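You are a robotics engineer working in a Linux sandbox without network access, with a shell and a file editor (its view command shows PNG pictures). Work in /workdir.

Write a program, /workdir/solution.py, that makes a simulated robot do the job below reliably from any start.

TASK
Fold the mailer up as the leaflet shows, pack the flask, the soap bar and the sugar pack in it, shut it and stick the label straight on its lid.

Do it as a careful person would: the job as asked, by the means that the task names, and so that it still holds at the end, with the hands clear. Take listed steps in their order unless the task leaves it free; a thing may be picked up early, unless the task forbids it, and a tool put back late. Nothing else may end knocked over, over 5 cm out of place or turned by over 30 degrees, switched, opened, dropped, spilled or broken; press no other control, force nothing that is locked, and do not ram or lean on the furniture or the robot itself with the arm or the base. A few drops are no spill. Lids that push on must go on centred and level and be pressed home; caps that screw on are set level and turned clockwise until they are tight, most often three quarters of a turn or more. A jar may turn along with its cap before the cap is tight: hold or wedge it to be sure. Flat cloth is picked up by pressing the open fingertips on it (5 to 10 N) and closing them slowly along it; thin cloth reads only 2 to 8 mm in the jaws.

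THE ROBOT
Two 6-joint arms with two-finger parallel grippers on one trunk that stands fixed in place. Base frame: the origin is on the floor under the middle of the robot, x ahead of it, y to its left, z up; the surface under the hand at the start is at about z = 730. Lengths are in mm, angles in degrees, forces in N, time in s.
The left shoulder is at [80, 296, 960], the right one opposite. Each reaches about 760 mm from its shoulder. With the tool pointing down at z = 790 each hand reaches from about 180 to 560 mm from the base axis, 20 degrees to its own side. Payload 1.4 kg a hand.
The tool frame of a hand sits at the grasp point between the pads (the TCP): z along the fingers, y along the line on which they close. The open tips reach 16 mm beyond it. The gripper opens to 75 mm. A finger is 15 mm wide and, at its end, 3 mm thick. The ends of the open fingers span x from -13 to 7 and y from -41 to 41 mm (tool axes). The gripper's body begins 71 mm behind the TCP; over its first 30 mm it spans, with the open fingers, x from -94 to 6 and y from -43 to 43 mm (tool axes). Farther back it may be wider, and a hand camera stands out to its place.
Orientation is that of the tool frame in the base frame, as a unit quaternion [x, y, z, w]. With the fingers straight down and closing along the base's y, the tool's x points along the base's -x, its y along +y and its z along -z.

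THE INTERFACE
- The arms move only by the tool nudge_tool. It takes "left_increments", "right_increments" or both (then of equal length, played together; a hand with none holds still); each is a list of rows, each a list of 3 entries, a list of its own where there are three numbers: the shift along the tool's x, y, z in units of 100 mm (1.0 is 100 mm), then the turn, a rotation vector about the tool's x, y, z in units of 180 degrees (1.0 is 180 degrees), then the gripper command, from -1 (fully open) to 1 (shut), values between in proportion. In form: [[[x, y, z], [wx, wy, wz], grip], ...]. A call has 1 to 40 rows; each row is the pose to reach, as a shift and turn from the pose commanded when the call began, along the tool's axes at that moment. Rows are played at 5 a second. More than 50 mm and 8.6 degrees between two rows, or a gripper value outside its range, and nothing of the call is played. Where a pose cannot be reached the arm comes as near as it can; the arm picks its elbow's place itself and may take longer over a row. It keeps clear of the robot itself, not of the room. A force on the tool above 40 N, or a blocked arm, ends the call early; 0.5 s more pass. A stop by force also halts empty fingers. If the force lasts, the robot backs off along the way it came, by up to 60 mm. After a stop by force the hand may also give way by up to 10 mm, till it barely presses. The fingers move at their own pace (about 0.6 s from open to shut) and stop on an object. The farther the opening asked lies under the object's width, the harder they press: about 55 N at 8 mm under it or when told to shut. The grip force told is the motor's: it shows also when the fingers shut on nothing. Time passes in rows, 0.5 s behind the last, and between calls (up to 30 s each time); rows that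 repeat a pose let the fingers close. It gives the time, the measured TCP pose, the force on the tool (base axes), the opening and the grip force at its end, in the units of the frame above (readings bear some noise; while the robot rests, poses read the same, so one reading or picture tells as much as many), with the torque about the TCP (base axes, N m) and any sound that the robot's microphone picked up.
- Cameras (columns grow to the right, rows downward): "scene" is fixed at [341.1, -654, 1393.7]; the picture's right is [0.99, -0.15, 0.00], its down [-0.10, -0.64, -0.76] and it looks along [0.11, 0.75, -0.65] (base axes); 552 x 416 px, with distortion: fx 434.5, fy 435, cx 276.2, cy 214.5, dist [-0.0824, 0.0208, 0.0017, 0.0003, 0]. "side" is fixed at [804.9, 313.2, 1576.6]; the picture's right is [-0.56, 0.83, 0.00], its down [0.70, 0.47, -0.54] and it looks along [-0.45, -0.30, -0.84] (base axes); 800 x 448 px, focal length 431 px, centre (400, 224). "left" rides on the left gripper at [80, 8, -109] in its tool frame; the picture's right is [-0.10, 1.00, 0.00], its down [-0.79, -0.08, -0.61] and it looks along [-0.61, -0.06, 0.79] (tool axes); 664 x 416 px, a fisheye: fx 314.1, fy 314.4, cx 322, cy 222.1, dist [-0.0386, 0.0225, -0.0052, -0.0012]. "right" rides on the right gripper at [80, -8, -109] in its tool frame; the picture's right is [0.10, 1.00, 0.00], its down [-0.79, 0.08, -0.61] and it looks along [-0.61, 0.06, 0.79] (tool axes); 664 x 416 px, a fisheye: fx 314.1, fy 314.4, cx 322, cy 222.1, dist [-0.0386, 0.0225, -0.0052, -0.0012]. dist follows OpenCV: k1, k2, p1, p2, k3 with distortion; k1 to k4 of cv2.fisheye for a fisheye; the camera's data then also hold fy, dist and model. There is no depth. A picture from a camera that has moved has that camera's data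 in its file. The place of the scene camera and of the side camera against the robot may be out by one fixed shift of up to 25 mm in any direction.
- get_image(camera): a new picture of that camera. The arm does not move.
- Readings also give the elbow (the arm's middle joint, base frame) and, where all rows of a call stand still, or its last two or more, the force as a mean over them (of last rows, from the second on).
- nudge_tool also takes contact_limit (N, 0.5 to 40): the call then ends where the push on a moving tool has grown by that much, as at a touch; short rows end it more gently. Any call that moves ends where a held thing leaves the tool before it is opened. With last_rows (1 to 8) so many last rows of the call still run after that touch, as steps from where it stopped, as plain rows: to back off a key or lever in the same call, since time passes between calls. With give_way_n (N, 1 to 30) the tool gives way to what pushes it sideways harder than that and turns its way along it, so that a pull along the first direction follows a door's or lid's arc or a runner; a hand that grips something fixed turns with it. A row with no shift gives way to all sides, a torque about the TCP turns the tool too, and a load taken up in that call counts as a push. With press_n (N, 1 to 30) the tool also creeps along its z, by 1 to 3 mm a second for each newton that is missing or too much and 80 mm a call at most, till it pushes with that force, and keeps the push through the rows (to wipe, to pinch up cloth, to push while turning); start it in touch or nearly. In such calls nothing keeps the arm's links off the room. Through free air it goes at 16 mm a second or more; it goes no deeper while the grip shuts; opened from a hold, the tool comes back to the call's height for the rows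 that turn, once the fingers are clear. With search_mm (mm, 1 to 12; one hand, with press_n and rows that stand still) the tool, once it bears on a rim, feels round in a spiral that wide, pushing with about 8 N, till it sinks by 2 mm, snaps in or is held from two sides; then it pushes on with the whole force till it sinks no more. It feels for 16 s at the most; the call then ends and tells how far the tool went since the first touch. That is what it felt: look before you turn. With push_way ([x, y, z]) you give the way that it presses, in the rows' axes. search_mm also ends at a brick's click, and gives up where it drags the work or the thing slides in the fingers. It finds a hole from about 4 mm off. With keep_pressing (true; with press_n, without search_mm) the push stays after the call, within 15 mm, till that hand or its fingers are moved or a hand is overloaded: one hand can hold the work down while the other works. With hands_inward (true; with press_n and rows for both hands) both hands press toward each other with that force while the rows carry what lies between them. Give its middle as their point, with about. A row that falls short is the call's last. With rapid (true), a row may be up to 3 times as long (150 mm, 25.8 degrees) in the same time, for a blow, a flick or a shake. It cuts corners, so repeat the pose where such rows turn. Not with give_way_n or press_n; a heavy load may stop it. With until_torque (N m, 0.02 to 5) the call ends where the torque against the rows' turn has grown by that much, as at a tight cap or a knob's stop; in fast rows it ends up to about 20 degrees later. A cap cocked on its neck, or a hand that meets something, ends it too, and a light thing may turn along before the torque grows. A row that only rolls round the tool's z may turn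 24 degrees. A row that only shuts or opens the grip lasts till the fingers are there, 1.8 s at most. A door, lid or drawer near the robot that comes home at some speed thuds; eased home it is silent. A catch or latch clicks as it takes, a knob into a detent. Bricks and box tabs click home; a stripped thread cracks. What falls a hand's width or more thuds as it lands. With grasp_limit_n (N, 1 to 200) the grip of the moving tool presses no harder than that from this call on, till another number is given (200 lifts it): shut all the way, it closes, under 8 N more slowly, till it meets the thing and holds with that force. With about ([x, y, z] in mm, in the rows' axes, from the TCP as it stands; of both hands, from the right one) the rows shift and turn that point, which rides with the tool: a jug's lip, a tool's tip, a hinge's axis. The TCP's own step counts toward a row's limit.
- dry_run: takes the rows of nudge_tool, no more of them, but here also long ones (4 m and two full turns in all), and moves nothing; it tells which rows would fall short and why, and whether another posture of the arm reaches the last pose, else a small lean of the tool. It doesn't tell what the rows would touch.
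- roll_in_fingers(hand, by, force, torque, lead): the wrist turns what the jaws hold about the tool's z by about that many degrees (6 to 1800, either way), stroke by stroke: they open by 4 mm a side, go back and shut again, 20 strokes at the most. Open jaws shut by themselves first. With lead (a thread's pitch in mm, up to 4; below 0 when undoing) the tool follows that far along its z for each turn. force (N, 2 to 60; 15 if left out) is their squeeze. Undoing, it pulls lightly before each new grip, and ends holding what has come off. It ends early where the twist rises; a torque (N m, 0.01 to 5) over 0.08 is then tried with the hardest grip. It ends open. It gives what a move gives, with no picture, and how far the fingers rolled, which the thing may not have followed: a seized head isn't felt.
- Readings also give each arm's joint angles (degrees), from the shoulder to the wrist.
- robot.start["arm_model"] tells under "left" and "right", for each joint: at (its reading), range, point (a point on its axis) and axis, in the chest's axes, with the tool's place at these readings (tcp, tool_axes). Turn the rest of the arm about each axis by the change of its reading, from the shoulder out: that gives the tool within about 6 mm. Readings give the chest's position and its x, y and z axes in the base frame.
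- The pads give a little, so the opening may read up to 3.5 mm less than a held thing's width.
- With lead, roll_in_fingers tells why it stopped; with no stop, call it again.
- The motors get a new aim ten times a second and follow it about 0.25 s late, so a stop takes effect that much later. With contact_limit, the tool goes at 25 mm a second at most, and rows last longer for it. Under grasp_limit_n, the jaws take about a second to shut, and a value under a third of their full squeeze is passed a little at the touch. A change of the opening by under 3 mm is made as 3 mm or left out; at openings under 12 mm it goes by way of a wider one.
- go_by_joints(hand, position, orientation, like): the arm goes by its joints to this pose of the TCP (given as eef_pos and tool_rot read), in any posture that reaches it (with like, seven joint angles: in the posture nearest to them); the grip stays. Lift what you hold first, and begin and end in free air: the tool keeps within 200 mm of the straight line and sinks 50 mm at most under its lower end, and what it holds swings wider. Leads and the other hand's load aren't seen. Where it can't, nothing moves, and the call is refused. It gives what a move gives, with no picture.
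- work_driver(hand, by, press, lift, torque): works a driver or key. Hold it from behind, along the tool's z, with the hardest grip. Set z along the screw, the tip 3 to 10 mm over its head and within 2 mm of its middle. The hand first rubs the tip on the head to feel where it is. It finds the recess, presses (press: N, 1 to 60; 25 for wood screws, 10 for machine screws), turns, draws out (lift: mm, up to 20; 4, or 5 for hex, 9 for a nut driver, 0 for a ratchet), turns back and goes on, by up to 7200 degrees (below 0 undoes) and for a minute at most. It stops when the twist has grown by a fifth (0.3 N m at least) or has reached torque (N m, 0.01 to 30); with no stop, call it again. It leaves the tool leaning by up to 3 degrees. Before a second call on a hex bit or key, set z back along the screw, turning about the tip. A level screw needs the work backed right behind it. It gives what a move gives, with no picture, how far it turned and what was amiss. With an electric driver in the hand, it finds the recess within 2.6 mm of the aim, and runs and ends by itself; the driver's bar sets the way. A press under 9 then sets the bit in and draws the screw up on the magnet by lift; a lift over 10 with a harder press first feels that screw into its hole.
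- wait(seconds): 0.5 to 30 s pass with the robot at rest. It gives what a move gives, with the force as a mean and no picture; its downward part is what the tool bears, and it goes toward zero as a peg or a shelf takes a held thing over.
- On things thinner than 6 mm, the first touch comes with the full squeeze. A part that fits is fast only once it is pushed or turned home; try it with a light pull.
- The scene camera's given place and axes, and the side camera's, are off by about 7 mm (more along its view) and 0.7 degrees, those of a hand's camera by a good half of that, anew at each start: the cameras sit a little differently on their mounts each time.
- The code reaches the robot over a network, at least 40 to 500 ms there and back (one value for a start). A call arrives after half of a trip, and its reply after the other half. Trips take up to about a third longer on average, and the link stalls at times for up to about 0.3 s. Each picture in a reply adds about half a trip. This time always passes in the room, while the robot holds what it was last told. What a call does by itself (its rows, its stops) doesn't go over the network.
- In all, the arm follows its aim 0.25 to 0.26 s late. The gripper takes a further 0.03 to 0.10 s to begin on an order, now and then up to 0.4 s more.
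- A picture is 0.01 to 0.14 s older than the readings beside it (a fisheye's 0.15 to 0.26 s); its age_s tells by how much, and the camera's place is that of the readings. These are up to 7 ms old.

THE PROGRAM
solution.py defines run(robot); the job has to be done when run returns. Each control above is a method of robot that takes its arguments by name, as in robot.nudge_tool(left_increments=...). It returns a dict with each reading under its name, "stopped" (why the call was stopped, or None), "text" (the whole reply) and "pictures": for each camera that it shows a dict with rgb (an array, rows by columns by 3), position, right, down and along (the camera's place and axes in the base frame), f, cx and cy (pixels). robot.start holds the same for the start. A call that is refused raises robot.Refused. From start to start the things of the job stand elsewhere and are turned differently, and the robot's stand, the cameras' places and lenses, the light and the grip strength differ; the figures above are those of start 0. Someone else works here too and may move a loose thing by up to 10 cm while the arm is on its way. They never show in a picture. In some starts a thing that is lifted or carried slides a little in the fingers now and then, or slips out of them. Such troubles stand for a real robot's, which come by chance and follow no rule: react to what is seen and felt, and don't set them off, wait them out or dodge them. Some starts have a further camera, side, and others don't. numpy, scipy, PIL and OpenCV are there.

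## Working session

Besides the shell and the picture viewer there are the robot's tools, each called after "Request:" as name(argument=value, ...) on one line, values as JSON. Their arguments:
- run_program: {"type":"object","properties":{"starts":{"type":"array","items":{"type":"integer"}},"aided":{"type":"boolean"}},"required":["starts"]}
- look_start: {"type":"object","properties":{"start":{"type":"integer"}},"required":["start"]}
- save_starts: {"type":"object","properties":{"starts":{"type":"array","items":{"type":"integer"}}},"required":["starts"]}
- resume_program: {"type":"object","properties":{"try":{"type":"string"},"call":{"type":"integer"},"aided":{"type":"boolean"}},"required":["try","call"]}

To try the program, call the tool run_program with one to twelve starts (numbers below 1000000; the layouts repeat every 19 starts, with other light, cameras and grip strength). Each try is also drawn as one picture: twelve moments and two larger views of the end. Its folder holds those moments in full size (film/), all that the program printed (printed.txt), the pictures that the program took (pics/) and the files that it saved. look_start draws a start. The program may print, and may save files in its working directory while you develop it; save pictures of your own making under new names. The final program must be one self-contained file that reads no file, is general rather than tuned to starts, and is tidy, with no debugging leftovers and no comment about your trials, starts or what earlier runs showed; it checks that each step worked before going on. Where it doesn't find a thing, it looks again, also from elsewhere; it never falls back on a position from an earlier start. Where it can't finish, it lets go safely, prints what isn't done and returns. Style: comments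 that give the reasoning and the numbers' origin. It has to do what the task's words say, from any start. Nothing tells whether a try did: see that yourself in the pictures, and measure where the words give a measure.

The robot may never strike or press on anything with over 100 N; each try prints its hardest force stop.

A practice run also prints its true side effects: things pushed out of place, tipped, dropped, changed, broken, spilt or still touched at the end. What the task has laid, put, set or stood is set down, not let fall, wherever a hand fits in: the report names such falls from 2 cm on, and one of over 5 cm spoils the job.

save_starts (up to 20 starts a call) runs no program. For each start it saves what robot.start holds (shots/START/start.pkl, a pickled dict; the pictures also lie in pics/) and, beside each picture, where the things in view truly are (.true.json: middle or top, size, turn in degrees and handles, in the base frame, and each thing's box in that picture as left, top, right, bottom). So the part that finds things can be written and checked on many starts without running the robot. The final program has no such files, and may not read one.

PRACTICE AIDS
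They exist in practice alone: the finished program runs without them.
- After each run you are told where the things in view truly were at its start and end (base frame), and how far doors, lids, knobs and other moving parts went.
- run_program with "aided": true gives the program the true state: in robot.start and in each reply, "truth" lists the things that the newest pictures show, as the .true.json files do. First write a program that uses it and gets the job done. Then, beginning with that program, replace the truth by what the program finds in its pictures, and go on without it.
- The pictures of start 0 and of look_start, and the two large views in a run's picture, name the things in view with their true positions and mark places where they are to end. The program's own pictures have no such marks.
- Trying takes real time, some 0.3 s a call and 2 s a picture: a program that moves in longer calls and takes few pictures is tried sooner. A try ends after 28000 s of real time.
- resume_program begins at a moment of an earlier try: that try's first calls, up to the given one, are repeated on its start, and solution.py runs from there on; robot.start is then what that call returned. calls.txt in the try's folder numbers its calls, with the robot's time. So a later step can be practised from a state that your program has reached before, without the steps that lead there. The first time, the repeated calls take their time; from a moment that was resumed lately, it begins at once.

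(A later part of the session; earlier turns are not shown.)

```bash
cd /workdir && export OMP_NUM_THREADS=1; cat tools/ed.py | head -30; cat tools/build.py | head -50; for n in 3 55; do grep -n -A12 "DONE 17" runs/088_start$n/log.txt | cut -c1-200; done; python3 /tmp/bt.py 88 2>&1 | cut -c1-260 | tail -30
```

```text
def sub(f,a,b,n=1):
    f=f if '/' in f else f'/workdir/src/{f}.py'
    s=open(f).read(); assert s.count(a)==n or (n==0 and a in s),(f,a,s.count(a)); open(f,'w').write(s.replace(a,b))
def put(f,start,end,new):
    """replace from `start` up to (not including) `end` (None: the file's end)"""
    f=f if '/' in f else f'/workdir/src/{f}.py'
    s=open(f).read(); assert s.count(start)==1,(start,s.count(start)); a=s.index(start); b=len(s) if end is None else s.index(end,a+1); open(f,'w').write(s[:a]+new+s[b:])
import sys,glob,pickle,base64,zlib
from where import folder
parts=open('/workdir/src/ORDER').read().split()
s=''.join(open(f'/workdir/src/{n}.py').read() for n in parts)
s+='\nN0 = 0\nSTATE = None\n'
if len(sys.argv)>2:
    f=folder(sys.argv[2])+f'/mark_{sys.argv[3]}.pkl'; raw=open(f,'rb').read()
    n=pickle.loads(raw)[0]; print('resume',f.split('/')[-2],'call',n)
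    s+=f'N0 = {n}\nSTATE = {base64.b64encode(zlib.compress(raw))!r}\n'
s+=open('/workdir/src/dev.py').read()+open('/workdir/exp/common.py').read()+open(f'/workdir/exp/{sys.argv[1]}.py').read()
compile(s,'solution.py','exec'); open('/workdir/solution.py','w').write(s)
124:[674] DONE 17 fold_left_wing 2s
125-[674] site 384 -59 -100 c0.0
126-[675] lid 40 1
127-[706] ODD ['stopped in row 6 (left hand): the held thing left the tool; the comman']
128-[709] look ls 0 off[ 71. -20.  -2.] li~77 tu~99 WRONG li50/1 M[311.0, -40.0, 731.0] -97.0 t0 bw=89.2 fw=89.7 lbe=89.5 liw=97.7 llw=94.6 lwt=81.6 l=1.1 rlw=95.6 rwt=81.3 tf=66.5
129-[712] look slr 0  li~77 tu~99  M[311.0, -40.0, 731.0] -97.0 t0 bw=89.2 fw=89.7 lbe=89.5 liw=97.7 llw=94.6 lwt=81.6 l=1.1 rlw=95.6 rwt=81.3 tf=66.5
130-[712] Trouble with shutting the lid: the mailer cannot be made out
131-[721] look ls 472 off[-3.  1. -1.] li~50 tu~70 lw~97 rw~93  M[387.0, 90.0, 731.0] -76.0 t0 bw=89.1 fw=89.7 llw=94.3 l=10.6 rbe=89.5 riw=97.9 rlw=95.3 row=89.6 rwt=81.3 tf=66.8
132-[726] look rs 142  li~11 tu~67 lw~93 rw~93  M[387.0, 90.0, 731.0] -76.0 t0 bw=88.9 fw=89.7 llw=94.3 lwt=81.6 l=10.6 rbe=89.5 riw=97.9 rlw=95.3 row=89.6 rwt=81.3 tf=66.8
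133-[726] site 386 88 -76 c0.1
134-[727] lid 20 1
135-[752] look ls 396  li~91 tu~88  M[378.0, 88.0, 731.0] -76.0 t0 bw=91.2 fw=89.2 liw=97.7 llw=94.3 lwt=81.6 l=91.1 riw=97.9 rlw=95.3 rwt=81.4 tf=88.5
136-[752] label 180 50 -30 0.1
139:[718] DONE 17 fold_left_wing 4s
140-[718] site 378 45 -90 c0.0
141-[718] front wall right 65 34 0.8
142-[721] look r 111 off[-0. -5.  0.]  M[388.0, 64.0, 731.0] -86.0 t0 bw=89.4 fw=89.4 lwt=81.2 l=-1.4 rfe=89.5 riw=98.0 rlw=95.9 row=89.6 rwt=81.3 tf=60.3
143-[731] lid 20 0.7
144-[733] look l 98 off[ 2. -2. -0.]  M[378.0, 54.0, 731.0] -89.0 t0 bw=89.4 lbe=89.5 liw=98.1 llw=96.6 lwt=81.2 l=-1.0 riw=98.0 rlw=95.9 row=89.6 rwt=81.3 tf=60.3
145-[764] look ls 0 off[74. -7. -1.] li~77 tu~99 WRONG li50/0 M[306.0, 59.0, 731.0] -88.0 t0 bw=89.3 fw=89.5 liw=97.9 llw=95.7 lwt=81.4 l=0.4 riw=97.8 rlw=95.5 rwt=81.5 tf=73.2
146-[767] look slr 0  li~77 tu~99  M[306.0, 59.0, 731.0] -88.0 t0 bw=89.3 fw=89.5 lbe=89.5 liw=97.9 llw=95.7 lwt=81.4 l=0.4 rlw=95.5 rwt=81.5 tf=73.1
147-[767] Trouble with shutting the lid: the mailer cannot be made out
148-[768] ODD ['stopped in row 1 (left hand): the held thing left the tool; the comman']
149-[775] look ls 449 off[ 2. -3.  0.] li~50 tu~70 lw~96 rw~92  M[352.0, 127.0, 731.0] -77.0 t0 bw=89.1 fw=89.6 llw=95.6 lwt=81.4 l=8.4 riw=97.8 rlw=95.4 row=89.6 rwt=81.5 tf=70.4
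150-[782] look rs 419  li~9 tu~72 lw~93 rw~93  M[352.0, 127.0, 731.0] -77.0 t0 bw=89.1 fw=89.6 llw=95.6 lwt=81.4 l=8.4 riw=97.8 rlw=95.4 row=89.6 rwt=81.5 tf=70.4
151-[782] site 354 63 -76 c0.0
88:3   397 l |152,33 w56 34/-2/41 |151,37 w3 f52 39/16/1 |166,0 w4 1/78/-9 |164,3 w2 0/107/10 |143,53 w2 48/62/4 |161,34 w2 26/66/4
88:3   437 r |150,36 w56 38/-2/37 |148,38 w3 f52 42/15/1 |166,0 w4 1/84/-15 |165,3 w2 0/106/11 |141,54 w2 52/58/4 |160,35 w2 29/63/3
88:8   466 l |151,33 w56 36/-2/39 |149,38 w3 f51 40/16/1 |166,2 w5 2/83/-14 |165,3 w3 0/105/13 |141,54 w2 50/60/4 |160,34 w2 27/66/4
88:8   517 r |151,34 w56 36/-2/38 |150,36 w3 f33 37/19/3 |164,2 w5 1/71/-1 |164,4 w3 0/102/16 |142,53 w2 48/60/5 |159,35 w2 28/64/5
88:19  373 l |148,38 w56 38/-2/38 |147,41 w3 f55 43/14/1 |167,2 w2 0/65/4 |165,2 w3 0/100/19 |140,54 w2 51/58/5 |157,36 w2 29/63/4
88:19  413 r |150,32 w56 37/-2/42 |147,41 w3 f23 44/12/3 |167,1 w2 0/66/2 |166,3 w3 0/96/24 |142,55 w2 50/59/5 |160,35 w2 28/64/5
88:20  343 l |149,33 w56 37/-2/38 |151,33 w6 f12 37/4/21 |164,0 w7 2/63/8 |164,2 w3 0/99/19 |140,53 w2 51/58/5 |161,32 w2 26/67/5
88:20  383 r |151,33 w56 36/-2/38 |147,40 w3 f58 43/13/0 |167,2 w2 0/65/4 |165,3 w3 0/99/20 |143,54 w2 50/60/5 |159,35 w2 28/64/5
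88:23  358 l |150,34 w56 36/-2/40 |149,39 w3 f51 42/15/1 |167,1 w6 1/74/-5 |165,4 w2 0/109/9 |146,51 w2 46/65/5 |162,32 w2 25/67/4
88:23  398 r |149,36 w56 36/-2/38 |148,39 w3 f51 42/13/1 |165,-1 w4 1/83/-14 |164,2 w2 0/106/11 |140,55 w2 52/58/4 |159,35 w2 28/64/4
88:30  470 l |153,20 w56 0/56/50 |173,27 w17 f1 0/34/39 |175,17 w2 5/41/10 |176,8 w2 0/10/60 |169,6 w2 0/9/109 |147,57 w2 42/34/39
88:30  525 r |151,34 w56 35/-2/38 |150,36 w3 f23 38/14/6 |165,0 w4 1/76/-7 |164,2 w2 0/111/4 |143,52 w2 49/61/4 |159,34 w2 27/65/4
88:32  395 l |149,36 w56 38/-2/37 |146,40 w3 f58 43/13/1 |167,1 w2 0/66/2 |165,3 w3 0/97/24 |142,54 w2 51/58/5 |158,36 w2 29/63/5
88:32  446 r |151,33 w56 36/-2/39 |147,40 w3 f58 43/13/0 |168,1 w2 0/68/-1 |165,3 w3 0/101/18 |142,54 w2 51/58/5 |160,35 w2 28/64/4
88:37  408 l |148,36 w56 37/-2/41 |142,42 w3 f51 48/8/1 |168,1 w2 0/64/5 |164,3 w3 0/98/21 |140,55 w2 50/58/5 |159,35 w2 28/64/5
88:37  473 r |152,35 w56 35/-2/40 |149,36 w33 f51 36/0/44 |163,8 w33 14/7/69 |168,12 w2 0/29/90 |166,10 w2 0/26/93 |149,55 w2 39/30/46
88:44  378 l |151,32 w56 35/-2/40 |148,38 w4 f18 41/10/7 |166,-2 w5 1/80/-8 |165,1 w2 0/107/11 |139,54 w2 53/56/5 |159,33 w2 26/66/4
88:44  418 r |151,35 w56 38/-2/36 |147,40 w3 f51 42/19/1 |164,-2 w4 0/73/-3 |164,1 w2 0/106/12 |140,53 w2 51/58/5 |159,34 w2 30/62/5
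88:48  327 l |150,33 w56 36/-2/40 |152,34 w6 f11 37/3/22 |165,2 w8 2/64/9 |165,3 w2 0/108/10 |140,55 w2 53/57/5 |159,37 w2 30/62/4
88:48  367 r |149,35 w56 36/-2/42 |147,41 w3 f56 42/17/0 |165,3 w4 2/83/-15 |164,4 w2 0/108/10 |142,53 w2 48/62/4 |159,35 w2 27/66/4
88:52  334 l |150,34 w56 34/-2/41 |150,35 w3 f52 36/22/1 |164,-0 w4 1/73/-4 |161,2 w2 0/113/3 |139,53 w2 50/61/3 |158,34 w2 27/66/3
88:52  374 r |150,33 w56 37/-2/38 |144,42 w3 f52 46/8/3 |165,0 w5 1/78/-6 |165,2 w3 0/105/13 |140,54 w2 52/57/5 |157,36 w2 30/62/4
88:55  366 l |152,34 w56 36/-2/40 |149,37 w3 f38 40/16/2 |168,1 w2 0/64/6 |164,3 w3 0/96/24 |141,54 w2 50/58/6 |159,34 w2 26/65/5
88:55  406 r |149,36 w56 37/-2/38 |149,39 w3 f58 40/16/0 |166,-0 w2 0/66/1 |164,3 w3 0/96/24 |140,54 w2 50/60/5 |159,34 w2 27/65/5
```

```bash
cd /workdir && grep -n "\.fix(" src/*.py; grep -n -A12 "def fix\|def loosen" src/track.py; grep -n "hold_front" src/*.py; grep -n "glance" src/*.py
```

```text
src/fold.py:439:                self.tracker.fix({**side_angles(side, ROLLED), 'front': 89, 'back': 89})
src/job.py:138:        self.tracker.fix(self.tracker.loose)
83:    def loosen(self, moved, changed, spread=3):
84-        """The mailer may have moved by about so many mm, and these creases are now expected at these angles, give or take the spread."""
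85-        mailer = self.block['mailer']
86-        self.P[mailer[[0, 1, 5]], mailer[[0, 1, 5]]] += np.array([moved, moved, moved / 2]) ** 2
87-        for crease, angle in changed.items():
88-            # A top strip is too narrow for its angle to be seen; it is known by feel.
89-            self.expect(mailer[6 + CREASES.index(crease)], angle, self.SURE if 'top' in crease else spread)
90-
91:    def fix(self, angles):
92-        self.loosen(0, angles, self.SURE)
93-
94-    @property
95-    def loose(self):
96-        """The angles of the creases that have been folded and are not yet locked."""
97-        spreads = np.sqrt(np.diag(self.P))[self.block['mailer'][6:]]
98-        return {name: angle for (name, angle), spread in zip(self.angles.items(), spreads) if spread > 2 * self.SURE}
99-
100-    def camera(self, picture):
101-        """The camera's expected pose, and how it changes with the state."""
102-        name, block = picture.name, self.block[picture.name]
103-        H = np.zeros((6, len(self.x)))
src/fold.py:166:    def hold_front(self, holders, places, move=np.eye(4), card_then=None):
src/fold.py:190:        hand = self.hold_front(HANDS, (-25, 5, -55, 35), swing(145), self.card({'front': 145}))
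src/job.py:65:        holder = self.hold_front([other(side)], [72])
src/job.py:126:            self.hold_front(['right'], [45, 60])
src/pack.py:135:            hand = self.hold_front(HANDS, (30, 65), move) if self.tracker.angles['front'] > 66 else self.hold_ear(move)
src/bot.py:92:    def glance(self, *names, moved=0, changed=None, spread=8, otherwise=None):
src/bot.py:100:        """As glance; where the mailer is not as expected, all cameras search for it."""
src/bot.py:101:        self.check(self.glance(*names, moved=moved, **creases) or self.glance('scene', *HANDS, moved=20, **creases),
src/bot.py:321:                    good += bool(self.glance(hand) if good > 2 else self.first_look(hand))
```

```bash
cd /workdir && cat > /tmp/e.py <<'EOF'
import sys; sys.path.insert(0,'/workdir/tools')
from ed import *
# 4
sub('fold',"def hold_front(self, holders, places, move=np.eye(4), card_then=None):","def hold_front(self, holders, places, move=np.eye(4), card_then=None, pitches=(34, 26, 18)):")
sub('fold',"for pitch in (34, 26, 18) for hand in holders","for pitch in pitches for hand in holders")
sub('job',"holder = self.hold_front([other(side)], [72])","holder = self.hold_front([other(side)], [72], pitches=[34])       # more upright, it is in the other hand's way")
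# 5
sub('job',"""        for hand, otherwise in zip(HANDS, (sunk, None)):
            self.peer(hand, self.tracker.M[:3, 3], 300, (30, 45))
            self.look(hand, 'scene', moved=15, changed=self.tracker.loose, spread=5, otherwise=otherwise)
""","""        for hand, otherwise in zip(HANDS, (sunk, None)):
            doubtful = {name: angle for name, angle in self.tracker.loose.items() if name != 'front' or angle < 76}
            self.peer(hand, self.tracker.M[:3, 3], 300, (30, 45))
            self.look(hand, 'scene', moved=15, changed=doubtful, spread=5, otherwise=otherwise)
""")
# 3
put('job',"        def seeds(turn):","        return site(min(found)[1])","""        def seeds(turn, *places):
            return [tuple(np.rint([(x - M[0, 3]) / 10, (y - M[1, 3]) / 10, wrap(turn - yaw(M)) / 3]).astype(int))
                    for x in (360, 330, 300) for y in places or (0, M[1, 3], 90, -90)]

        # The arms work best square to the mailer, with its middle about 360 mm ahead. On a crowded table the search begins anew.
        M, found = self.tracker.M, []
        for starts in (seeds(-90) + [(0, 0, 0)], seeds(-90, 180, -180), seeds(-90), seeds(-62), seeds(-118)):
            found.append(descend(cost, starts))
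            if min(found)[0] < min(0.8 * len(found), 2):
                break
""")
# 2
put('fold',"        last, missed = first(), 0","            last, missed = stop,","""        if self.arms[side].width > 10:      # the wall stands across the jaws; from further back, a finger lays it flat
            T = self.here(side)
            self.go(side, *[T @ pose([0, 0, -back]) for back in (8, 8, 0, 0)], opening=[40, 12, 8, 0], speed=8, hold=4)
        self.check(self.arms[side].width < 10, f'the jaws do not close on the {side} side')
        last, missed = first(), 0
        for stop in stops:
            try:
                self.go(side, *[place(pitch, *row) for row in np.linspace(last, stop, 6)[1:]], speed=8, hold=8,
                        push=-8 * UP if stop[1] < 10 else None)
            except Stopped:                 # the pads are pressed on the table here, which the robot may take for a collision
                self.anchor(side)
""")
# 1
put('fold',"    NIP = (","    def shut(","""    NIP = ((9, 68, 0, 54, -0.4, -1), (13, 84, -2, 54, 0.2, -2.8), (19, 94, -4, 54, 0.4, -4.4), (23, 97, -6, 54, 1.2, -4.6),
           (21, 101, -8, 54, 2, -4.9), (19, 106, -10, 54, 2.4, -5.5), (18, 110, -12, 54, 2.7, -6))
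    SHUT = ((20, 112, -10, 40, 1, -4), (32, 112, -2, 40, 1, -3.3), (45, 112, 11, 40, 1.1, -2.6), (58, 112, 24, 40, 1.2, -2.4),
            (68, 112, 32, 40, 1.2, -2.2))

""")
put('fold',"        def held_up(tip):","        for angle, lean, opening, force in","""        def felt(tip):
            return apply(inv(self.tracker.M) @ self.arms[hand].true_pose(), tip)

        def lead(*step):
            T, opening, tip = place(pitch, *step[:4])
            self.go(hand, T, opening=[opening], speed=6, push=self.tracker.M[:3, :3] @ [0, *step[4:]], point=tip, grasp_limit_n=200)
            return felt(tip)

        def held_up(tip):
            return felt(tip)[2] > 72

        pitch, = self.choose([(20,), (30,), (40,), (50,)], rating, 'the lid')
        self.approach(hand, lambda: pose(30 * UP) @ first(pitch), 54)
        self.creep(hand, first(pitch), 30 * UP)
        for step in self.NIP:
            if lead(*step)[1] > -6 and step[1] > 100:       # the flap then stands at about 110 degrees
                break
        for step in ((*step[:3], 40, *step[4:]), *self.SHUT):
            lead(*step)
""")
EOF
python3 /tmp/e.py && cat > exp/shut.py <<'EOF'
RESCUE = False
def experiment(d):
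    go0 = Folder.shut
    def shut(b, h):
        b.robot.verbose = True
        try: go0(b, h)
        finally: b.robot.verbose = False
    if not MOCK: Job.shut = lambda b, h: (go0 if isinstance(b, Rehearsal) else shut)(b, h)
    whole(d, 18)
EOF
python3 tools/build.py all && cat tools/mocks.sh tools/mocksum.sh && time tools/mocks.sh 3 18 && N=4 tools/mocksum.sh 3 18
```

```text
#!/bin/bash
# mocks.sh starts... : the planning-only mock on many layouts, two at a time
export OMP_NUM_THREADS=1 OPENBLAS_NUM_THREADS=1; mkdir -p /tmp/mock; cp /workdir/solution.py /tmp/mock/sol.py; export SOL=/tmp/mock/sol.py
printf '%s\n' "$@" | xargs -P 2 -I{} sh -c 'python3 /workdir/tools/mock.py {} > /tmp/mock/{}.txt 2>&1'
#!/bin/bash
for n in "$@"; do echo "== $n $(tail -1 /tmp/mock/$n.txt) slides $(grep -c 'ee place' /tmp/mock/$n.txt)"; grep -E "Trouble|BAD|GIVEN|Error|line [0-9]| -0\.[2-9]$| c[1-9]" /tmp/mock/$n.txt | grep -vE "plat.: -(1?[0-9]|2[0-5])}" | cut -c1-150 | awk '{k=$0; sub(/^\[[0-9]*\] /,"",k)} !s[k]++' | head -${N:-6}; done
== 3 mock ok, calls 779, 71 s slides 0
[360] site 379 -48 -93 c1.2
== 18 mock ok, calls 848, 100 s slides 0
[382] site 379 88 -95 c1.2
real	1m40.808s
user	2m50.678s
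sys	0m0.168s
```

```bash
cd /workdir && python3 tools/build.py shut 88:3 17
```

```text
resume 088_start3 call 674
```

Request:
resume_program(try="088_start3", call=674, aided=true)

```text
start 3: the program ran to its end; ended at 2151 s after 139 calls; force stops 0; side effects: none; picture: runs/091_start3/film.png
truly, at the start (base frame, mm): mailer middle [279.0, 22.0, 731.0], turned -87.0 degrees; flask middle [273.0, 367.0, 740.0], turned 125.0 degrees; mailer inside top [283.0, 22.0, 733.0], turned -87.0 degrees; soap bar middle [460.0, 218.0, 740.0], turned -92.0 degrees; sugar pack middle [591.0, 226.0, 740.0], turned -151.0 degrees; label middle [549.0, -324.0, 805.0], turned -121.0 degrees; mailer right outer wall middle [287.0, -113.0, 731.0], turned to 0.0 degrees (shut 90.0, open 0.0); mailer right back ear middle [376.0, -99.0, 731.0], turned to 0.0 degrees (shut 90.0, open 0.0); mailer right wall top middle [289.0, -148.0, 731.0], turned to -0.0 degrees (shut 90.0, open 0.0); mailer right inner wall middle [291.0, -182.0, 732.0], turned to 0.0 degrees (shut 90.0, open 0.0); mailer left back ear middle [361.0, 153.0, 731.0], turned to 0.0 degrees (shut 90.0, open 0.0); mailer left wall top middle [269.0, 192.0, 731.0], turned to -0.0 degrees (shut 90.0, open 0.0); mailer left inner wall middle [267.0, 226.0, 732.0], turned to 0.0 degrees (shut 90.0, open 0.0); mailer left outer wall middle [271.0, 157.0, 731.0], turned to 0.0 degrees (shut 90.0, open 0.0); mailer right front ear middle [198.0, -109.0, 731.0], turned to -0.0 degrees (shut 90.0, open 0.0); mailer back wall middle [370.0, 27.0, 731.0], turned to -0.0 degrees (shut 90.0, open 0.0)
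truly, at the end (base frame, mm): mailer middle [375.0, -66.0, 731.0], turned -96.0 degrees; flask middle [384.0, -67.0, 743.0], turned 173.0 degrees; mailer inside top [379.0, -66.0, 733.0], turned -96.0 degrees; soap bar middle [385.0, -122.0, 743.0], turned -6.0 degrees; sugar pack middle [402.0, -19.0, 743.0], turned 174.0 degrees; label middle [549.0, -324.0, 805.0], turned -121.0 degrees; mailer tuck flap middle [314.0, -59.0, 848.0], turned to 61.8 degrees (shut 90.0, open 0.0); mailer lid middle [386.0, -67.0, 828.0], turned to 53.7 degrees (shut 90.0, open 0.0); mailer left lid wing middle [382.0, 24.0, 809.0], turned to 94.5 degrees (shut 90.0, open 0.0); mailer right lid wing middle [362.0, -154.0, 809.0], turned to 95.5 degrees (shut 90.0, open 0.0); mailer front wall middle [317.0, -59.0, 763.0], turned to 90.9 degrees (shut 90.0, open 0.0); mailer left wall top middle [386.0, 34.0, 795.0], turned to 81.6 degrees (shut 90.0, open 0.0); mailer right wall top middle [364.0, -165.0, 795.0], turned to 81.3 degrees (shut 90.0, open 0.0); mailer left front ear middle [354.0, 37.0, 761.0], turned to 89.5 degrees (shut 90.0, open 0.0); mailer left inner wall middle [386.0, 30.0, 765.0], turned to 97.7 degrees (shut 90.0, open 0.0); mailer back wall middle [433.0, -72.0, 763.0], turned to 91.2 degrees (shut 90.0, open 0.0)
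truly, parts that move: mailer right outer wall turns from 90 (shut) to 0 (open) degrees: 0 at the start, 0 to 90.4 on the way, 89.6 at the end; mailer right back ear turns from 90 (shut) to 0 (open) degrees: 0 at the start, 0 to 172 on the way, 89.5 at the end; mailer right wall top turns from 90 (shut) to 0 (open) degrees: -0 at the start, -2.9 to 106.8 on the way, 81.3 at the end; mailer right inner wall turns from 90 (shut) to 0 (open) degrees: 0 at the start, -14.9 to 116 on the way, 98 at the end; mailer left back ear turns from 90 (shut) to 0 (open) degrees: 0 at the start, 0 to 162.1 on the way, 89.5 at the end; mailer left wall top turns from 90 (shut) to 0 (open) degrees: -0 at the start, -3 to 107.1 on the way, 81.6 at the end; mailer left inner wall turns from 90 (shut) to 0 (open) degrees: 0 at the start, -9.2 to 113.3 on the way, 97.7 at the end; mailer left outer wall turns from 90 (shut) to 0 (open) degrees: 0 at the start, 0 to 90.4 on the way, 89.6 at the end
```

```bash
cd /workdir && cat > /tmp/sl.py <<'EOF'
import sys,re
for l in open(f'/workdir/runs/{sys.argv[1]}/log.txt'):
    l=l.rstrip(); l=re.sub(r' (lbe|rbe|lfe|rfe|liw|riw|lwt|rwt|low|row)=[-\d.]+','',l); l=re.sub(r'\s+',' ',l); l=re.sub(r'(\d)\.\d?(?=[ \],]|$)',r'\1',l).replace(', 731','').replace('[ ','[').replace(' ]',']')
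    print(l[:170])
EOF
python3 /tmp/sl.py 091_start3 | head -60
```

```text
[674] site 384 -59 -100 c0
[675] lid 40 1
[677] look l 71 off[-2 3 0] M[385, -62] -99 t0 bw=90 llw=94 l=-1 rlw=95 tf=60
[678] l [5 24 230][5 78 230] f0 M[385, -62] -99 t0 bw=90 llw=94 l=-1 rlw=95 tf=60
[679] l [5 25 211][5 79 211] f0 M[385, -62] -99 t0 bw=90 llw=94 l=-1 rlw=95 tf=60
[680] l [5 26 201][5 79 201] f0 M[385, -62] -99 t0 bw=90 llw=94 l=1 rlw=95 tf=61
[681] l [3 6 192][3 60 192] f0 M[385, -62] -99 t0 bw=91 fw=89 llw=94 l=8 rlw=95 tf=66
[682] l [3 1 177][2 55 176] f0 M[385, -62] -99 t0 bw=91 fw=89 llw=94 l=11 rlw=95 tf=86
[683] l [1 -10 160][1 43 156] f0 M[385, -62] -99 t0 bw=91 fw=89 llw=94 l=9 rlw=95 tf=104
[684] l [0 -12 153][0 41 148] f0 M[385, -62] -99 t0 bw=91 fw=89 llw=94 l=11 rlw=95 tf=109
[685] l [0 -4 150][0 49 145] f0 M[385, -62] -99 t0 bw=91 fw=89 llw=94 l=9 rlw=95 tf=116
[686] l [0 3 149][-0 43 146] f1 M[381, -61] -99 t0 bw=91 fw=89 llw=94 l=8 rlw=95 tf=126
[687] l [0 4 151][0 44 147] f2 M[381, -60] -99 t0 bw=91 fw=89 llw=94 l=6 rlw=95 tf=126
[688] l [0 -9 140][-0 29 141] f2 M[379, -60] -98 t0 bw=91 fw=89 llw=94 l=16 rlw=95 tf=127
[689] l [0 -25 124][0 12 134] f2 M[379, -60] -98 t0 bw=91 fw=89 llw=94 l=28 rlw=95 tf=127
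[690] l [1 -37 105][0 -1 123] f2 M[379, -60] -98 t0 bw=91 fw=89 llw=94 l=41 rlw=95 tf=127
[691] l [2 -41 83][2 -8 105] f3 M[380, -61] -98 t0 bw=91 fw=89 llw=94 l=56 rlw=95 tf=130
[692] l [3 -61 74][2 -9 106] f3 M[377, -60] -98 t0 bw=91 fw=89 llw=94 l=54 rlw=95 tf=111
[693] ODD ['stopped in row 13 (left hand): the held thing left the tool; the comma']
[694] l [6 -61 104][6 -2 98] f2 M[378, -64] -97 t0 bw=91 fw=89 llw=94 l=59 rlw=95 tf=90
[695] l [5 -69 81][5 -10 73] f0 M[376, -62] -97 t0 bw=91 fw=90 llw=94 l=84 rlw=95 tf=64
[696] l [4 -70 80][4 -11 72] f0 M[376, -62] -97 t0 bw=91 fw=90 llw=94 l=84 rlw=95 tf=64
[698] l [6 -69 81][5 -10 73] f0 M[376, -62] -97 t0 bw=91 fw=91 llw=94 l=84 rlw=95 tf=64
[699] l [1 -79 168][1 -20 159] f0 M[376, -62] -97 t0 fw=90 llw=94 l=52 rlw=95 tf=64
[701] look ls 229 li~91 tu~88 M[376, -62] -97 t0 fw=90 llw=94 l=52 rlw=95 tf=64
[701] Trouble with shutting the lid: the lid panel stands at 55 degrees, not 85 or more
[710] look ls 382 li~55 tu~66 lw~97 rw~93 M[376, -62] -97 t0 fw=90 llw=94 l=52 rlw=95 tf=64
[715] look rs 123 li~55 tu~65 lw~97 rw~93 M[376, -62] -97 t0 fw=90 llw=94 l=52 rlw=95 tf=64
[715] site 373 -61 -98 c0
[716] lid 30 1
[718] look l 95 M[376, -62] -97 t0 bw=91 fw=90 llw=94 l=52 rlw=95 tf=64
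[719] l [3 -67 144][3 -13 144] f0 M[376, -62] -97 t0 bw=91 fw=90 llw=94 l=52 rlw=95 tf=64
[720] l [4 -68 131][4 -14 131] f0 M[376, -62] -97 t0 bw=91 fw=90 llw=94 l=52 rlw=95 tf=64
[721] l [6 -65 119][6 -12 119] f0 M[376, -62] -97 t0 bw=91 fw=90 llw=94 l=53 rlw=95 tf=64
[722] l [1 4 186][1 57 186] f0 M[376, -62] -97 t0 bw=91 fw=90 llw=94 l=52 rlw=95 tf=66
[723] l [-1 -1 170][-2 51 169] f0 M[376, -62] -97 t0 bw=91 fw=90 llw=94 l=52 rlw=95 tf=66
[724] l [-3 -8 155][-3 45 152] f0 M[376, -62] -97 t0 bw=91 fw=90 llw=94 l=52 rlw=95 tf=66
[725] l [-5 -13 139][-6 40 134] f0 M[376, -62] -97 t0 bw=91 fw=90 llw=94 l=52 rlw=95 tf=66
[726] l [-4 2 139][-4 55 134] f0 M[376, -62] -97 t0 bw=91 fw=90 llw=94 l=52 rlw=95 tf=66
[727] l [-5 4 137][-6 43 133] f0 M[376, -62] -97 t0 bw=91 fw=90 llw=94 l=52 rlw=95 tf=66
[728] l [-3 0 137][-3 39 132] f0 M[376, -62] -97 t0 bw=91 fw=90 llw=94 l=52 rlw=95 tf=66
[729] l [-2 -19 127][-2 20 126] f0 M[376, -62] -97 t0 bw=91 fw=90 llw=94 l=54 rlw=95 tf=66
[730] l [-2 -33 112][-3 4 120] f0 M[376, -62] -97 t0 bw=91 fw=90 llw=94 l=65 rlw=95 tf=66
[731] l [-2 -43 91][-2 -7 107] f0 M[376, -62] -97 t0 bw=91 fw=90 llw=94 l=77 rlw=95 tf=66
[732] l [-2 -45 75][-2 -12 96] f0 M[376, -62] -97 t0 bw=91 fw=91 llw=94 l=85 rlw=95 tf=63
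[733] l [-0 -77 62][-0 -25 90] f0 M[375, -63] -97 t0 fw=90 llw=94 l=74 rlw=95 tf=71
[734] l [0 -73 96][-0 -15 86] f0 M[375, -63] -97 t0 bw=91 fw=90 llw=94 l=75 rlw=95 tf=73
[735] l [1 -77 81][0 -18 71] f0 M[375, -63] -97 t0 bw=91 fw=91 llw=94 l=85 rlw=95 tf=59
[736] l [1 -77 81][0 -18 71] f0 M[375, -63] -97 t0 bw=91 fw=91 llw=94 l=85 rlw=95 tf=58
[738] l [1 -76 81][1 -18 72] f0 M[375, -63] -97 t0 bw=91 fw=91 llw=94 l=86 rlw=95 tf=55
[739] l [1 -76 169][1 -18 160] f0 M[375, -63] -97 t0 bw=91 fw=90 llw=94 l=53 rlw=95 tf=61
[741] look ls 282 li~91 tu~88 M[375, -63] -97 t0 bw=91 fw=90 llw=94 l=53 rlw=95 tf=61
[741] Trouble with shutting the lid: the lid panel stands at 56 degrees, not 85 or more
[746] look ls 379 li~56 tu~63 lw~97 rw~93 M[375, -63] -97 t0 fw=90 llw=94 l=53 rlw=95 tf=61
[751] look rs 126 li~56 tu~61 lw~97 rw~93 M[375, -63] -97 t0 fw=90 llw=94 l=53 rlw=95 tf=61
[751] site 373 -62 -98 c0
[752] lid 30 1
[754] look l 94 M[375, -63] -97 t0 bw=91 fw=90 llw=94 l=53 rlw=95 tf=61
[755] l [4 -66 146][4 -12 146] f0 M[375, -63] -97 t0 bw=91 fw=90 llw=94 l=53 rlw=95 tf=61
[756] l [5 -66 132][4 -13 132] f0 M[375, -63] -97 t0 bw=91 fw=90 llw=94 l=53 rlw=95 tf=61Exception ignored on flushing sys.stdout:
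BrokenPipeError: [Errno 32] Broken pipe
```

```bash
cd /workdir && cat > /tmp/e.py <<'EOF'
import sys; sys.path.insert(0,'/workdir/tools')
from ed import *
put('fold',"    NIP = (",None,'''    NIP = ((7, 68, 0, 54, -0.4, -1), (8, 84, -4, 54, 0, -2.6), (7, 98, -10, 54, 0.7, -4.3), (6, 110, -18, 54, 1.7, -5.4),
           (7, 112, -20, 40, 1.6, -5.4))
    SHUT = ((18, 112, -13, 40, 0.8, -5), (32, 112, -2, 40, 1, -3.6), (45, 112, 11, 40, 1.1, -2.8), (58, 112, 24, 40, 1.2, -2.4),
            (67, 112, 32, 40, 1.2, -2.2))

    def shut(self, hand):
        """Only the tuck flap's spring keeps the lid shut, so it is folded no further than it must be to pass the front wall.
        One fingertip pushes it down, the jaws nip the fold, and so they lead it into the box."""
        s = SIDES[hand]

        def jaws(pitch, lean, opening):
            """The hand's axes, and its front and back fingertip."""
            R = rot('x', lean) @ upright(-90 + s * 90, pitch)
            return R, *[[5, way * np.sign(R[1, 1]) * opening / 2, 16] for way in (-1, 1)]

        def spot(name, beyond, lid, tuck=0):
            return apply(panel_poses(np.eye(4), {'back': 90, 'lid': lid, 'tuck': tuck})[name], [0, PANELS['tuck'].at[1] + beyond, 0])

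        def place(pitch, lid, tuck, lean, opening):
            R, front, _ = jaws(pitch, lean, opening)
            return self.at(spot('tuck', 36, lid, tuck), R, front)

        def first(pitch):
            return place(pitch, self.tracker.angles['lid'], self.tracker.angles['tuck'], 0, 54)

        def rating(pitch):
            return self.rate(hand, [(pose(30 * UP) @ first(pitch), 54)] + [(place(pitch, *step[:4]), 40) for step in self.SHUT[::2]])

        def felt(tip):
            """The lid's angle, if this fingertip rests on it."""
            _, Y, Z = apply(inv(self.tracker.M) @ self.arms[hand].true_pose(), tip) - HINGE
            return np.degrees(np.arctan2(-Y, Z))

        pitch, = self.choose([(20,), (30,), (40,), (50,)], rating, 'the lid')
        self.approach(hand, lambda: pose(30 * UP) @ first(pitch), 54)
        self.creep(hand, first(pitch), 30 * UP)
        ahead = 0       # degrees; a stiff crease holds the soft arm back, so the aim runs on by what the lid lacks
        for lid, tuck, lean, opening, *push in self.NIP + self.SHUT:
            _, front, back = jaws(pitch, lean, opening)
            self.go(hand, place(pitch, lid + ahead, tuck, lean, opening), opening=[opening], speed=6,
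                    push=self.tracker.M[:3, :3] @ [0, *push], point=front, grasp_limit_n=200)
            if lid > 40:
                ahead = np.clip(ahead + lid - felt(back), 0, 20)
        for lid, lean, force in ((70 + ahead, 30, 2.5), (73 + ahead, -10, 3), (90, -10, 5), (90, -10, 10)):
            R, _, back = jaws(pitch, lean, 60)
            self.go(hand, self.at(spot('lid', -34, lid), R, back), opening=[60], speed=6, push=-force * UP, point=back)
        self.dwell()
        # A wing that has landed on an item holds the lid 15 mm up. That is hard to see from above, but the finger feels it.
        for aside in (3, -3, 3, -3):
            if felt(back) < 83:
                self.go(hand, self.here(hand), push=-3 * UP, point=back)
                self.go(hand, self.here(hand), push=self.tracker.M[:3, :3] @ [aside, 0, -14], point=back, hold=8)
        angles = {'lid': 77, 'tuck': 99} if felt(back) < 83 else {'lid': 91, 'tuck': 88}
        self.go(hand, self.here(hand))
        self.go(hand, pose(90 * UP) @ self.here(hand))
        self.look(hand, 'scene', moved=8, changed=angles, spread=1, otherwise={'lid': 50, 'tuck': 70})
''')
sub('fold',"SPRUNG = (52, 48, 66, 99, 92)\n","SPRUNG = (52, 48, 66, 99, 92)\nHINGE = (0, 59, 62)                     # of the lid, on the finished box\n")
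EOF
python3 /tmp/e.py && cat > exp/shut.py <<'EOF'
RESCUE = False
def experiment(d):
    aid(); b = d.bot = d.restore(); globals()['print'] = d.say
    d.verbose = True
    b.park('right'); b.shut('left')
EOF
sed -i 's/lbe|rbe|/lbe|rbe|bw|llw|rlw|/' /tmp/sl.py; python3 tools/build.py all && tools/mocks.sh 3 && N=4 tools/mocksum.sh 3 && python3 tools/build.py shut 88:3 17
```

```text
== 3 mock ok, calls 787, 83 s slides 0
[360] site 379 -48 -93 c1.2
resume 088_start3 call 674
```

Request:
resume_program(try="088_start3", call=674, aided=true)

```text
start 3: the program ran to its end; ended at 1830 s after 9 calls; force stops 0; side effects: po box flap is still touched; picture: runs/092_start3/film.png
truly, at the start (base frame, mm): mailer middle [279.0, 22.0, 731.0], turned -87.0 degrees; flask middle [273.0, 367.0, 740.0], turned 125.0 degrees; mailer inside top [283.0, 22.0, 733.0], turned -87.0 degrees; soap bar middle [460.0, 218.0, 740.0], turned -92.0 degrees; sugar pack middle [591.0, 226.0, 740.0], turned -151.0 degrees; label middle [549.0, -324.0, 805.0], turned -121.0 degrees; mailer right outer wall middle [287.0, -113.0, 731.0], turned to 0.0 degrees (shut 90.0, open 0.0); mailer right back ear middle [376.0, -99.0, 731.0], turned to 0.0 degrees (shut 90.0, open 0.0); mailer right wall top middle [289.0, -148.0, 731.0], turned to -0.0 degrees (shut 90.0, open 0.0); mailer right inner wall middle [291.0, -182.0, 732.0], turned to 0.0 degrees (shut 90.0, open 0.0); mailer left back ear middle [361.0, 153.0, 731.0], turned to 0.0 degrees (shut 90.0, open 0.0); mailer left wall top middle [269.0, 192.0, 731.0], turned to -0.0 degrees (shut 90.0, open 0.0); mailer left inner wall middle [267.0, 226.0, 732.0], turned to 0.0 degrees (shut 90.0, open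 0.0); mailer left outer wall middle [271.0, 157.0, 731.0], turned to 0.0 degrees (shut 90.0, open 0.0); mailer right front ear middle [198.0, -109.0, 731.0], turned to -0.0 degrees (shut 90.0, open 0.0); mailer back wall middle [370.0, 27.0, 731.0], turned to -0.0 degrees (shut 90.0, open 0.0)
truly, at the end (base frame, mm): mailer middle [385.0, -62.0, 731.0], turned -99.0 degrees; flask middle [391.0, -64.0, 743.0], turned 171.0 degrees; mailer inside top [389.0, -62.0, 733.0], turned -99.0 degrees; soap bar middle [391.0, -118.0, 743.0], turned -8.0 degrees; sugar pack middle [413.0, -18.0, 743.0], turned 171.0 degrees; label middle [549.0, -324.0, 805.0], turned -121.0 degrees; mailer tuck flap middle [397.0, -63.0, 899.0], turned to 98.8 degrees (shut 90.0, open 0.0); mailer lid middle [432.0, -69.0, 851.0], turned to 8.2 degrees (shut 90.0, open 0.0); mailer left lid wing middle [423.0, 24.0, 848.0], turned to 94.7 degrees (shut 90.0, open 0.0); mailer right lid wing middle [396.0, -154.0, 848.0], turned to 95.7 degrees (shut 90.0, open 0.0); mailer back wall middle [442.0, -70.0, 763.0], turned to 91.2 degrees (shut 90.0, open 0.0); mailer left wall top middle [400.0, 37.0, 795.0], turned to 81.5 degrees (shut 90.0, open 0.0); mailer right wall top middle [369.0, -161.0, 795.0], turned to 81.2 degrees (shut 90.0, open 0.0); mailer left inner wall middle [399.0, 34.0, 765.0], turned to 97.8 degrees (shut 90.0, open 0.0); mailer front wall middle [326.0, -53.0, 763.0], turned to 89.6 degrees (shut 90.0, open 0.0); mailer left outer wall middle [400.0, 41.0, 763.0], turned to 89.6 degrees (shut 90.0, open 0.0)
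truly, parts that move: mailer right outer wall turns from 90 (shut) to 0 (open) degrees: 0 at the start, 0 to 89.6 on the way, 89.6 at the end; mailer right back ear turns from 90 (shut) to 0 (open) degrees: 0 at the start, 0 to 0 on the way, 0 at the end; mailer right wall top turns from 90 (shut) to 0 (open) degrees: -0 at the start, -0 to 81.2 on the way, 81.2 at the end; mailer right inner wall turns from 90 (shut) to 0 (open) degrees: 0 at the start, 0 to 98 on the way, 98 at the end; mailer left back ear turns from 90 (shut) to 0 (open) degrees: 0 at the start, 0 to 89.5 on the way, 89.5 at the end; mailer left wall top turns from 90 (shut) to 0 (open) degrees: -0 at the start, -0 to 81.5 on the way, 81.5 at the end; mailer left inner wall turns from 90 (shut) to 0 (open) degrees: 0 at the start, 0 to 97.8 on the way, 97.8 at the end; mailer left outer wall turns from 90 (shut) to 0 (open) degrees: 0 at the start, 0 to 89.6 on the way, 89.6 at the end
```

```bash
cd /workdir && python3 /tmp/sl.py 092_start3
```

```text
[675] lid 40 1
[677] look l 98 off[-3 1 0] M[385, -62] -99 t0 l=-1 tf=60
[678] l [2 27 230][2 81 229] f0 M[385, -62] -99 t0 l=-1 tf=60
[679] l [2 27 211][2 81 211] f0 M[385, -62] -99 t0 l=-1 tf=60
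[680] l [2 29 200][2 82 200] f0 M[385, -62] -99 t0 l=2 tf=62
[681] l [2 12 191][2 66 191] f0 M[385, -62] -99 t0 fw=89 l=8 tf=66
[682] l [2 9 182][2 62 179] f0 M[385, -62] -99 t0 fw=89 l=9 tf=80
[683] l [1 11 172][1 64 164] f1 M[385, -62] -99 t0 fw=89 l=8 tf=98
[683] File "solution.py", line 2685, in experiment
 b.park('right'); b.shut('left')
 File "solution.py", line 1085, in go
 raise Failure(f'the {hand} hand cannot reach that far (joints {worst.round()})')
<run_path>.Failure: the left hand cannot reach that far (joints [35 73 12 90 48 -53])
[683] MARK end
```

```bash
cd /workdir && cat > /tmp/e.py <<'EOF'
import sys; sys.path.insert(0,'/workdir/tools')
from ed import *
put('fold',"    NIP = (","    def shut(",'''    NIP = ((7, 68, 0, 54, -0.4, -1), (8, 84, -3, 54, 0, -2.6), (8, 98, -6, 54, 0.7, -4.3), (8, 110, -9, 54, 1.7, -5.4),
           (9, 112, -9, 38, 1.6, -5.4))
    SHUT = ((19, 112, -9, 38, 0.8, -5), (32, 112, 2, 38, 1, -3.6), (45, 112, 14, 38, 1.1, -2.8), (58, 112, 26, 38, 1.2, -2.4),
            (67, 112, 34, 38, 1.2, -2.2))

''')
EOF
python3 /tmp/e.py && python3 tools/build.py shut 88:3 17
```

```text
resume 088_start3 call 674
```

Request:
resume_program(try="088_start3", call=674, aided=true)

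```text
start 3: the program ran to its end; ended at 1872 s after 25 calls; force stops 0; side effects: none; picture: runs/093_start3/film.png
truly, at the start (base frame, mm): mailer middle [279.0, 22.0, 731.0], turned -87.0 degrees; flask middle [273.0, 367.0, 740.0], turned 125.0 degrees; mailer inside top [283.0, 22.0, 733.0], turned -87.0 degrees; soap bar middle [460.0, 218.0, 740.0], turned -92.0 degrees; sugar pack middle [591.0, 226.0, 740.0], turned -151.0 degrees; label middle [549.0, -324.0, 805.0], turned -121.0 degrees; mailer right outer wall middle [287.0, -113.0, 731.0], turned to 0.0 degrees (shut 90.0, open 0.0); mailer right back ear middle [376.0, -99.0, 731.0], turned to 0.0 degrees (shut 90.0, open 0.0); mailer right wall top middle [289.0, -148.0, 731.0], turned to -0.0 degrees (shut 90.0, open 0.0); mailer right inner wall middle [291.0, -182.0, 732.0], turned to 0.0 degrees (shut 90.0, open 0.0); mailer left back ear middle [361.0, 153.0, 731.0], turned to 0.0 degrees (shut 90.0, open 0.0); mailer left wall top middle [269.0, 192.0, 731.0], turned to -0.0 degrees (shut 90.0, open 0.0); mailer left inner wall middle [267.0, 226.0, 732.0], turned to 0.0 degrees (shut 90.0, open 0.0); mailer left outer wall middle [271.0, 157.0, 731.0], turned to 0.0 degrees (shut 90.0, open 0.0); mailer right front ear middle [198.0, -109.0, 731.0], turned to -0.0 degrees (shut 90.0, open 0.0); mailer back wall middle [370.0, 27.0, 731.0], turned to -0.0 degrees (shut 90.0, open 0.0)
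truly, at the end (base frame, mm): flask middle [391.0, -64.0, 743.0], turned 171.0 degrees; mailer inside top [388.0, -62.0, 733.0], turned -99.0 degrees; soap bar middle [390.0, -118.0, 743.0], turned -8.0 degrees; sugar pack middle [413.0, -17.0, 743.0], turned 171.0 degrees; label middle [549.0, -324.0, 805.0], turned -121.0 degrees; mailer lid middle [384.0, -61.0, 792.0], turned to 91.1 degrees (shut 90.0, open 0.0); mailer front wall middle [325.0, -52.0, 763.0], turned to 89.2 degrees (shut 90.0, open 0.0); mailer tuck flap middle [328.0, -53.0, 762.0], turned to 88.5 degrees (shut 90.0, open 0.0); mailer left wall top middle [399.0, 38.0, 795.0], turned to 81.5 degrees (shut 90.0, open 0.0); mailer right wall top middle [368.0, -160.0, 795.0], turned to 81.2 degrees (shut 90.0, open 0.0); mailer left lid wing middle [398.0, 28.0, 769.0], turned to 94.6 degrees (shut 90.0, open 0.0); mailer left front ear middle [366.0, 43.0, 762.0], turned to 89.5 degrees (shut 90.0, open 0.0); mailer left inner wall middle [398.0, 34.0, 765.0], turned to 97.8 degrees (shut 90.0, open 0.0); mailer left outer wall middle [399.0, 41.0, 763.0], turned to 89.6 degrees (shut 90.0, open 0.0); mailer right lid wing middle [370.0, -150.0, 769.0], turned to 95.6 degrees (shut 90.0, open 0.0); mailer back wall middle [441.0, -70.0, 763.0], turned to 91.2 degrees (shut 90.0, open 0.0)
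truly, parts that move: mailer right outer wall turns from 90 (shut) to 0 (open) degrees: 0 at the start, 0 to 89.6 on the way, 89.6 at the end; mailer right back ear turns from 90 (shut) to 0 (open) degrees: 0 at the start, 0 to 0 on the way, 0 at the end; mailer right wall top turns from 90 (shut) to 0 (open) degrees: -0 at the start, -0 to 81.2 on the way, 81.2 at the end; mailer right inner wall turns from 90 (shut) to 0 (open) degrees: 0 at the start, 0 to 98 on the way, 98 at the end; mailer left back ear turns from 90 (shut) to 0 (open) degrees: 0 at the start, 0 to 89.5 on the way, 89.5 at the end; mailer left wall top turns from 90 (shut) to 0 (open) degrees: -0 at the start, -0 to 81.5 on the way, 81.5 at the end; mailer left inner wall turns from 90 (shut) to 0 (open) degrees: 0 at the start, 0 to 97.8 on the way, 97.8 at the end; mailer left outer wall turns from 90 (shut) to 0 (open) degrees: 0 at the start, 0 to 89.6 on the way, 89.6 at the end
```

```bash
cd /workdir && python3 /tmp/sl.py 093_start3
```

```text
[675] lid 40 1
[677] look l 71 off[-2 3 0] M[385, -62] -99 t0 l=-1 tf=60
[678] l [3 24 228][4 78 227] f0 M[385, -62] -99 t0 l=-1 tf=60
[679] l [5 25 211][5 79 211] f0 M[385, -62] -99 t0 l=-1 tf=60
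[680] l [5 26 202][6 80 201] f0 M[385, -62] -99 t0 l=1 tf=61
[681] l [3 11 194][3 64 194] f0 M[385, -62] -99 t0 fw=89 l=6 tf=67
[682] l [2 8 182][2 62 180] f0 M[385, -62] -99 t0 fw=89 l=7 tf=82
[683] l [2 10 171][2 63 166] f0 M[385, -62] -99 t0 fw=89 l=7 tf=100
[684] l [2 16 163][3 70 156] f1 M[385, -62] -99 t0 fw=89 l=5 tf=117
[685] l [1 17 159][1 55 154] f0 M[385, -62] -99 t0 fw=89 l=6 tf=123
[686] l [2 5 152][1 43 148] f0 M[384, -62] -99 t0 fw=89 l=9 tf=123
[687] l [1 -12 140][1 26 143] f2 M[384, -61] -99 t0 fw=89 l=21 tf=123
[688] l [2 -26 124][1 10 134] f3 M[384, -61] -99 t0 fw=89 l=33 tf=122
[689] l [4 -42 81][4 -9 98] f3 M[386, -63] -99 t0 fw=89 l=62 tf=123
[690] l [4 -44 71][4 -13 93] f3 M[386, -63] -99 t0 fw=89 l=68 tf=121
[691] l [3 -65 64][2 -13 95] f1 M[384, -62] -99 t0 fw=89 l=66 tf=104
[692] l [4 -65 97][4 -6 90] f1 M[384, -62] -99 t0 fw=89 l=70 tf=103
[693] l [4 -70 78][3 -10 70] f0 M[384, -61] -99 t0 fw=89 l=87 tf=92
[694] l [1 -75 74][0 -15 65] f0 M[384, -61] -99 t0 fw=89 l=91 tf=88
[696] l [2 -73 75][1 -14 67] f0 M[384, -61] -99 t0 fw=89 l=91 tf=88
[697] l [1 -78 170][1 -19 161] f0 M[384, -61] -99 t0 fw=89 l=91 tf=88
[699] look ls 376 off[-3 -3 0] li~91 tu~88 M[384, -61] -99 t0 fw=89 l=91 tf=88
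[699] MARK end
```

```bash
cd /workdir && cp -r src old/src_093 && cat > /tmp/e.py <<'EOF'
import sys; sys.path.insert(0,'/workdir/tools')
from ed import *
sub('fold','''            (67, 112, 34, 38, 1.2, -2.2))

    def shut(self, hand):
''','''            (67, 112, 34, 38, 1.2, -2.2))
    # A lid that has been down once rests at 53 degrees and no longer bears against the jaws; the push then has to aim at its hinge.
    SHUT_ANEW = ((58, 76, 14, 66, 1.4, -0.7), (56, 88, 16, 66, 3, -1), (52, 100, 18, 66, 4.4, -1.4), (50, 112, 18, 60, 5.4, -1.8),
                 (50, 112, 18, 40, 5.4, -1.8), (58, 112, 26, 40, 5.2, -1.4), (67, 112, 34, 40, 5, -1))

    def back_up(self, hand):
        """Set the shut fingers against the back wall, just under the hinge."""
        def place(lean, pitch, Y=72, Z=48):
            return self.at((0, Y, Z), rot('x', lean) @ upright(-90 + SIDES[hand] * 90, pitch))

        def rating(*option):
            return self.rate(hand, [(place(*option, 90, 110), 0), (place(*option), 0)], cards=[self.card()] * 2)

        option = self.choose([(lean, pitch) for lean in (-15, -5) for pitch in (50, 40, 60)], rating, 'the back wall')
        self.park(other(hand))
        self.approach(hand, lambda: place(*option, 90, 110), 0)
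        self.go(hand, place(*option, 85))
        self.go(hand, place(*option, 65), speed=6, push=-1.5 * self.tracker.M[:3, 1])

    def shut(self, hand, steps):
''')
sub('fold',"""[(place(pitch, *step[:4]), 40) for step in self.SHUT[::2]])""","""[(place(pitch, *step[:4]), 40) for step in steps[::3]],
                             self.posture(other(hand)))""")
sub('fold',"in self.NIP + self.SHUT:","in steps:")
sub('fold',"if lid > 40:","if lid > 40 >= opening:")
sub('job',"""            self.park('right')
            self.shut('left')
""","""            if self.lacks('lid', 30):
                self.park('right')
                self.shut('left', self.NIP + self.SHUT)
            else:
                self.back_up('right')
                self.shut('left', self.SHUT_ANEW)
                self.let_go('right', 0, 30, 60)
""")
EOF
python3 /tmp/e.py && cat > exp/shut.py <<'EOF'
RESCUE = False
def experiment(d):
    aid(); b = d.bot = d.restore() if STATE else whole(d, 17); globals()['print'] = d.say
    b.park('right'); b.shut('left', b.NIP + b.SHUT[:3] + ((45, 64, 14, 75, 0, -2),))
    if MOCK: b.tracker.loosen(0, {'lid': 53, 'tuck': 64})
    b.withdraw(); b.review()
    d.verbose = not MOCK
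    b.perform('close'); b.withdraw()
EOF
grep -n -A22 "def shift" src/pack.py; python3 tools/build.py shut && tools/mocks.sh 3 8 && N=4 tools/mocksum.sh 3 8; tail -8 /tmp/mock/3.txt /tmp/mock/8.txt
```

```text
130:    def shift(self, site):
131-        """Draw the mailer to the site by a panel that stands."""
132-        self.clear_way(self.sweep(site))
133-        if not near(self.tracker.M, site, 7, 2.5):
134-            move = site @ inv(self.tracker.M)
135-            hand = self.hold_front(HANDS, (30, 65), move) if self.tracker.angles['front'] > 66 else self.hold_ear(move)
136-            self.go(hand, *[M @ inv(self.tracker.M) @ self.here(hand) for M in self.sweep(site)], speed=8)
137-            self.tracker.put(site)
138-            self.let_go(hand)
139-            self.look(hand, 'scene', moved=8)
140-
141-    def work_area(self, sites):
142-        """The card's points as the mailer passes these poses. While its sides are open, the hands need the whole flat blank's room."""
143-        angles = self.tracker.angles if self.tracker.angles['left outer'] > 80 else {}
144-        return np.vstack([card_points(M, angles) for M in sites])
145-
146-    def clear_way(self, sites):
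147-        """Slide aside the items that lie where the mailer is to go."""
148-        self.clear(self.work_area(sites), ITEMS)
149-
150-    def clear(self, area, names):
151-        for name in 3 * names:
152-            if name in self.things and self.things[name].distance(area).min() < self.margin:
== 3 mock ok, calls 736, 78 s slides 0
[360] site 379 -48 -93 c1.2
[718] BAD left ['shut:1827', 'close:2370'] {'guard': -6}
[719] BAD left ['shut:1827', 'close:2370'] {'guard': -11}
[720] BAD left ['shut:1827', 'close:2370'] {'guard': -7}
== 8 mock ok, calls 830, 129 s slides 0
[421] site 396 30 -91 c1.2
[812] BAD left ['shut:1827', 'close:2370'] {'guard': -9}
[813] BAD left ['shut:1827', 'close:2370'] {'guard': -16}
[814] BAD left ['shut:1827', 'close:2370'] {'guard': -11}tail: option used in invalid context -- 8
```

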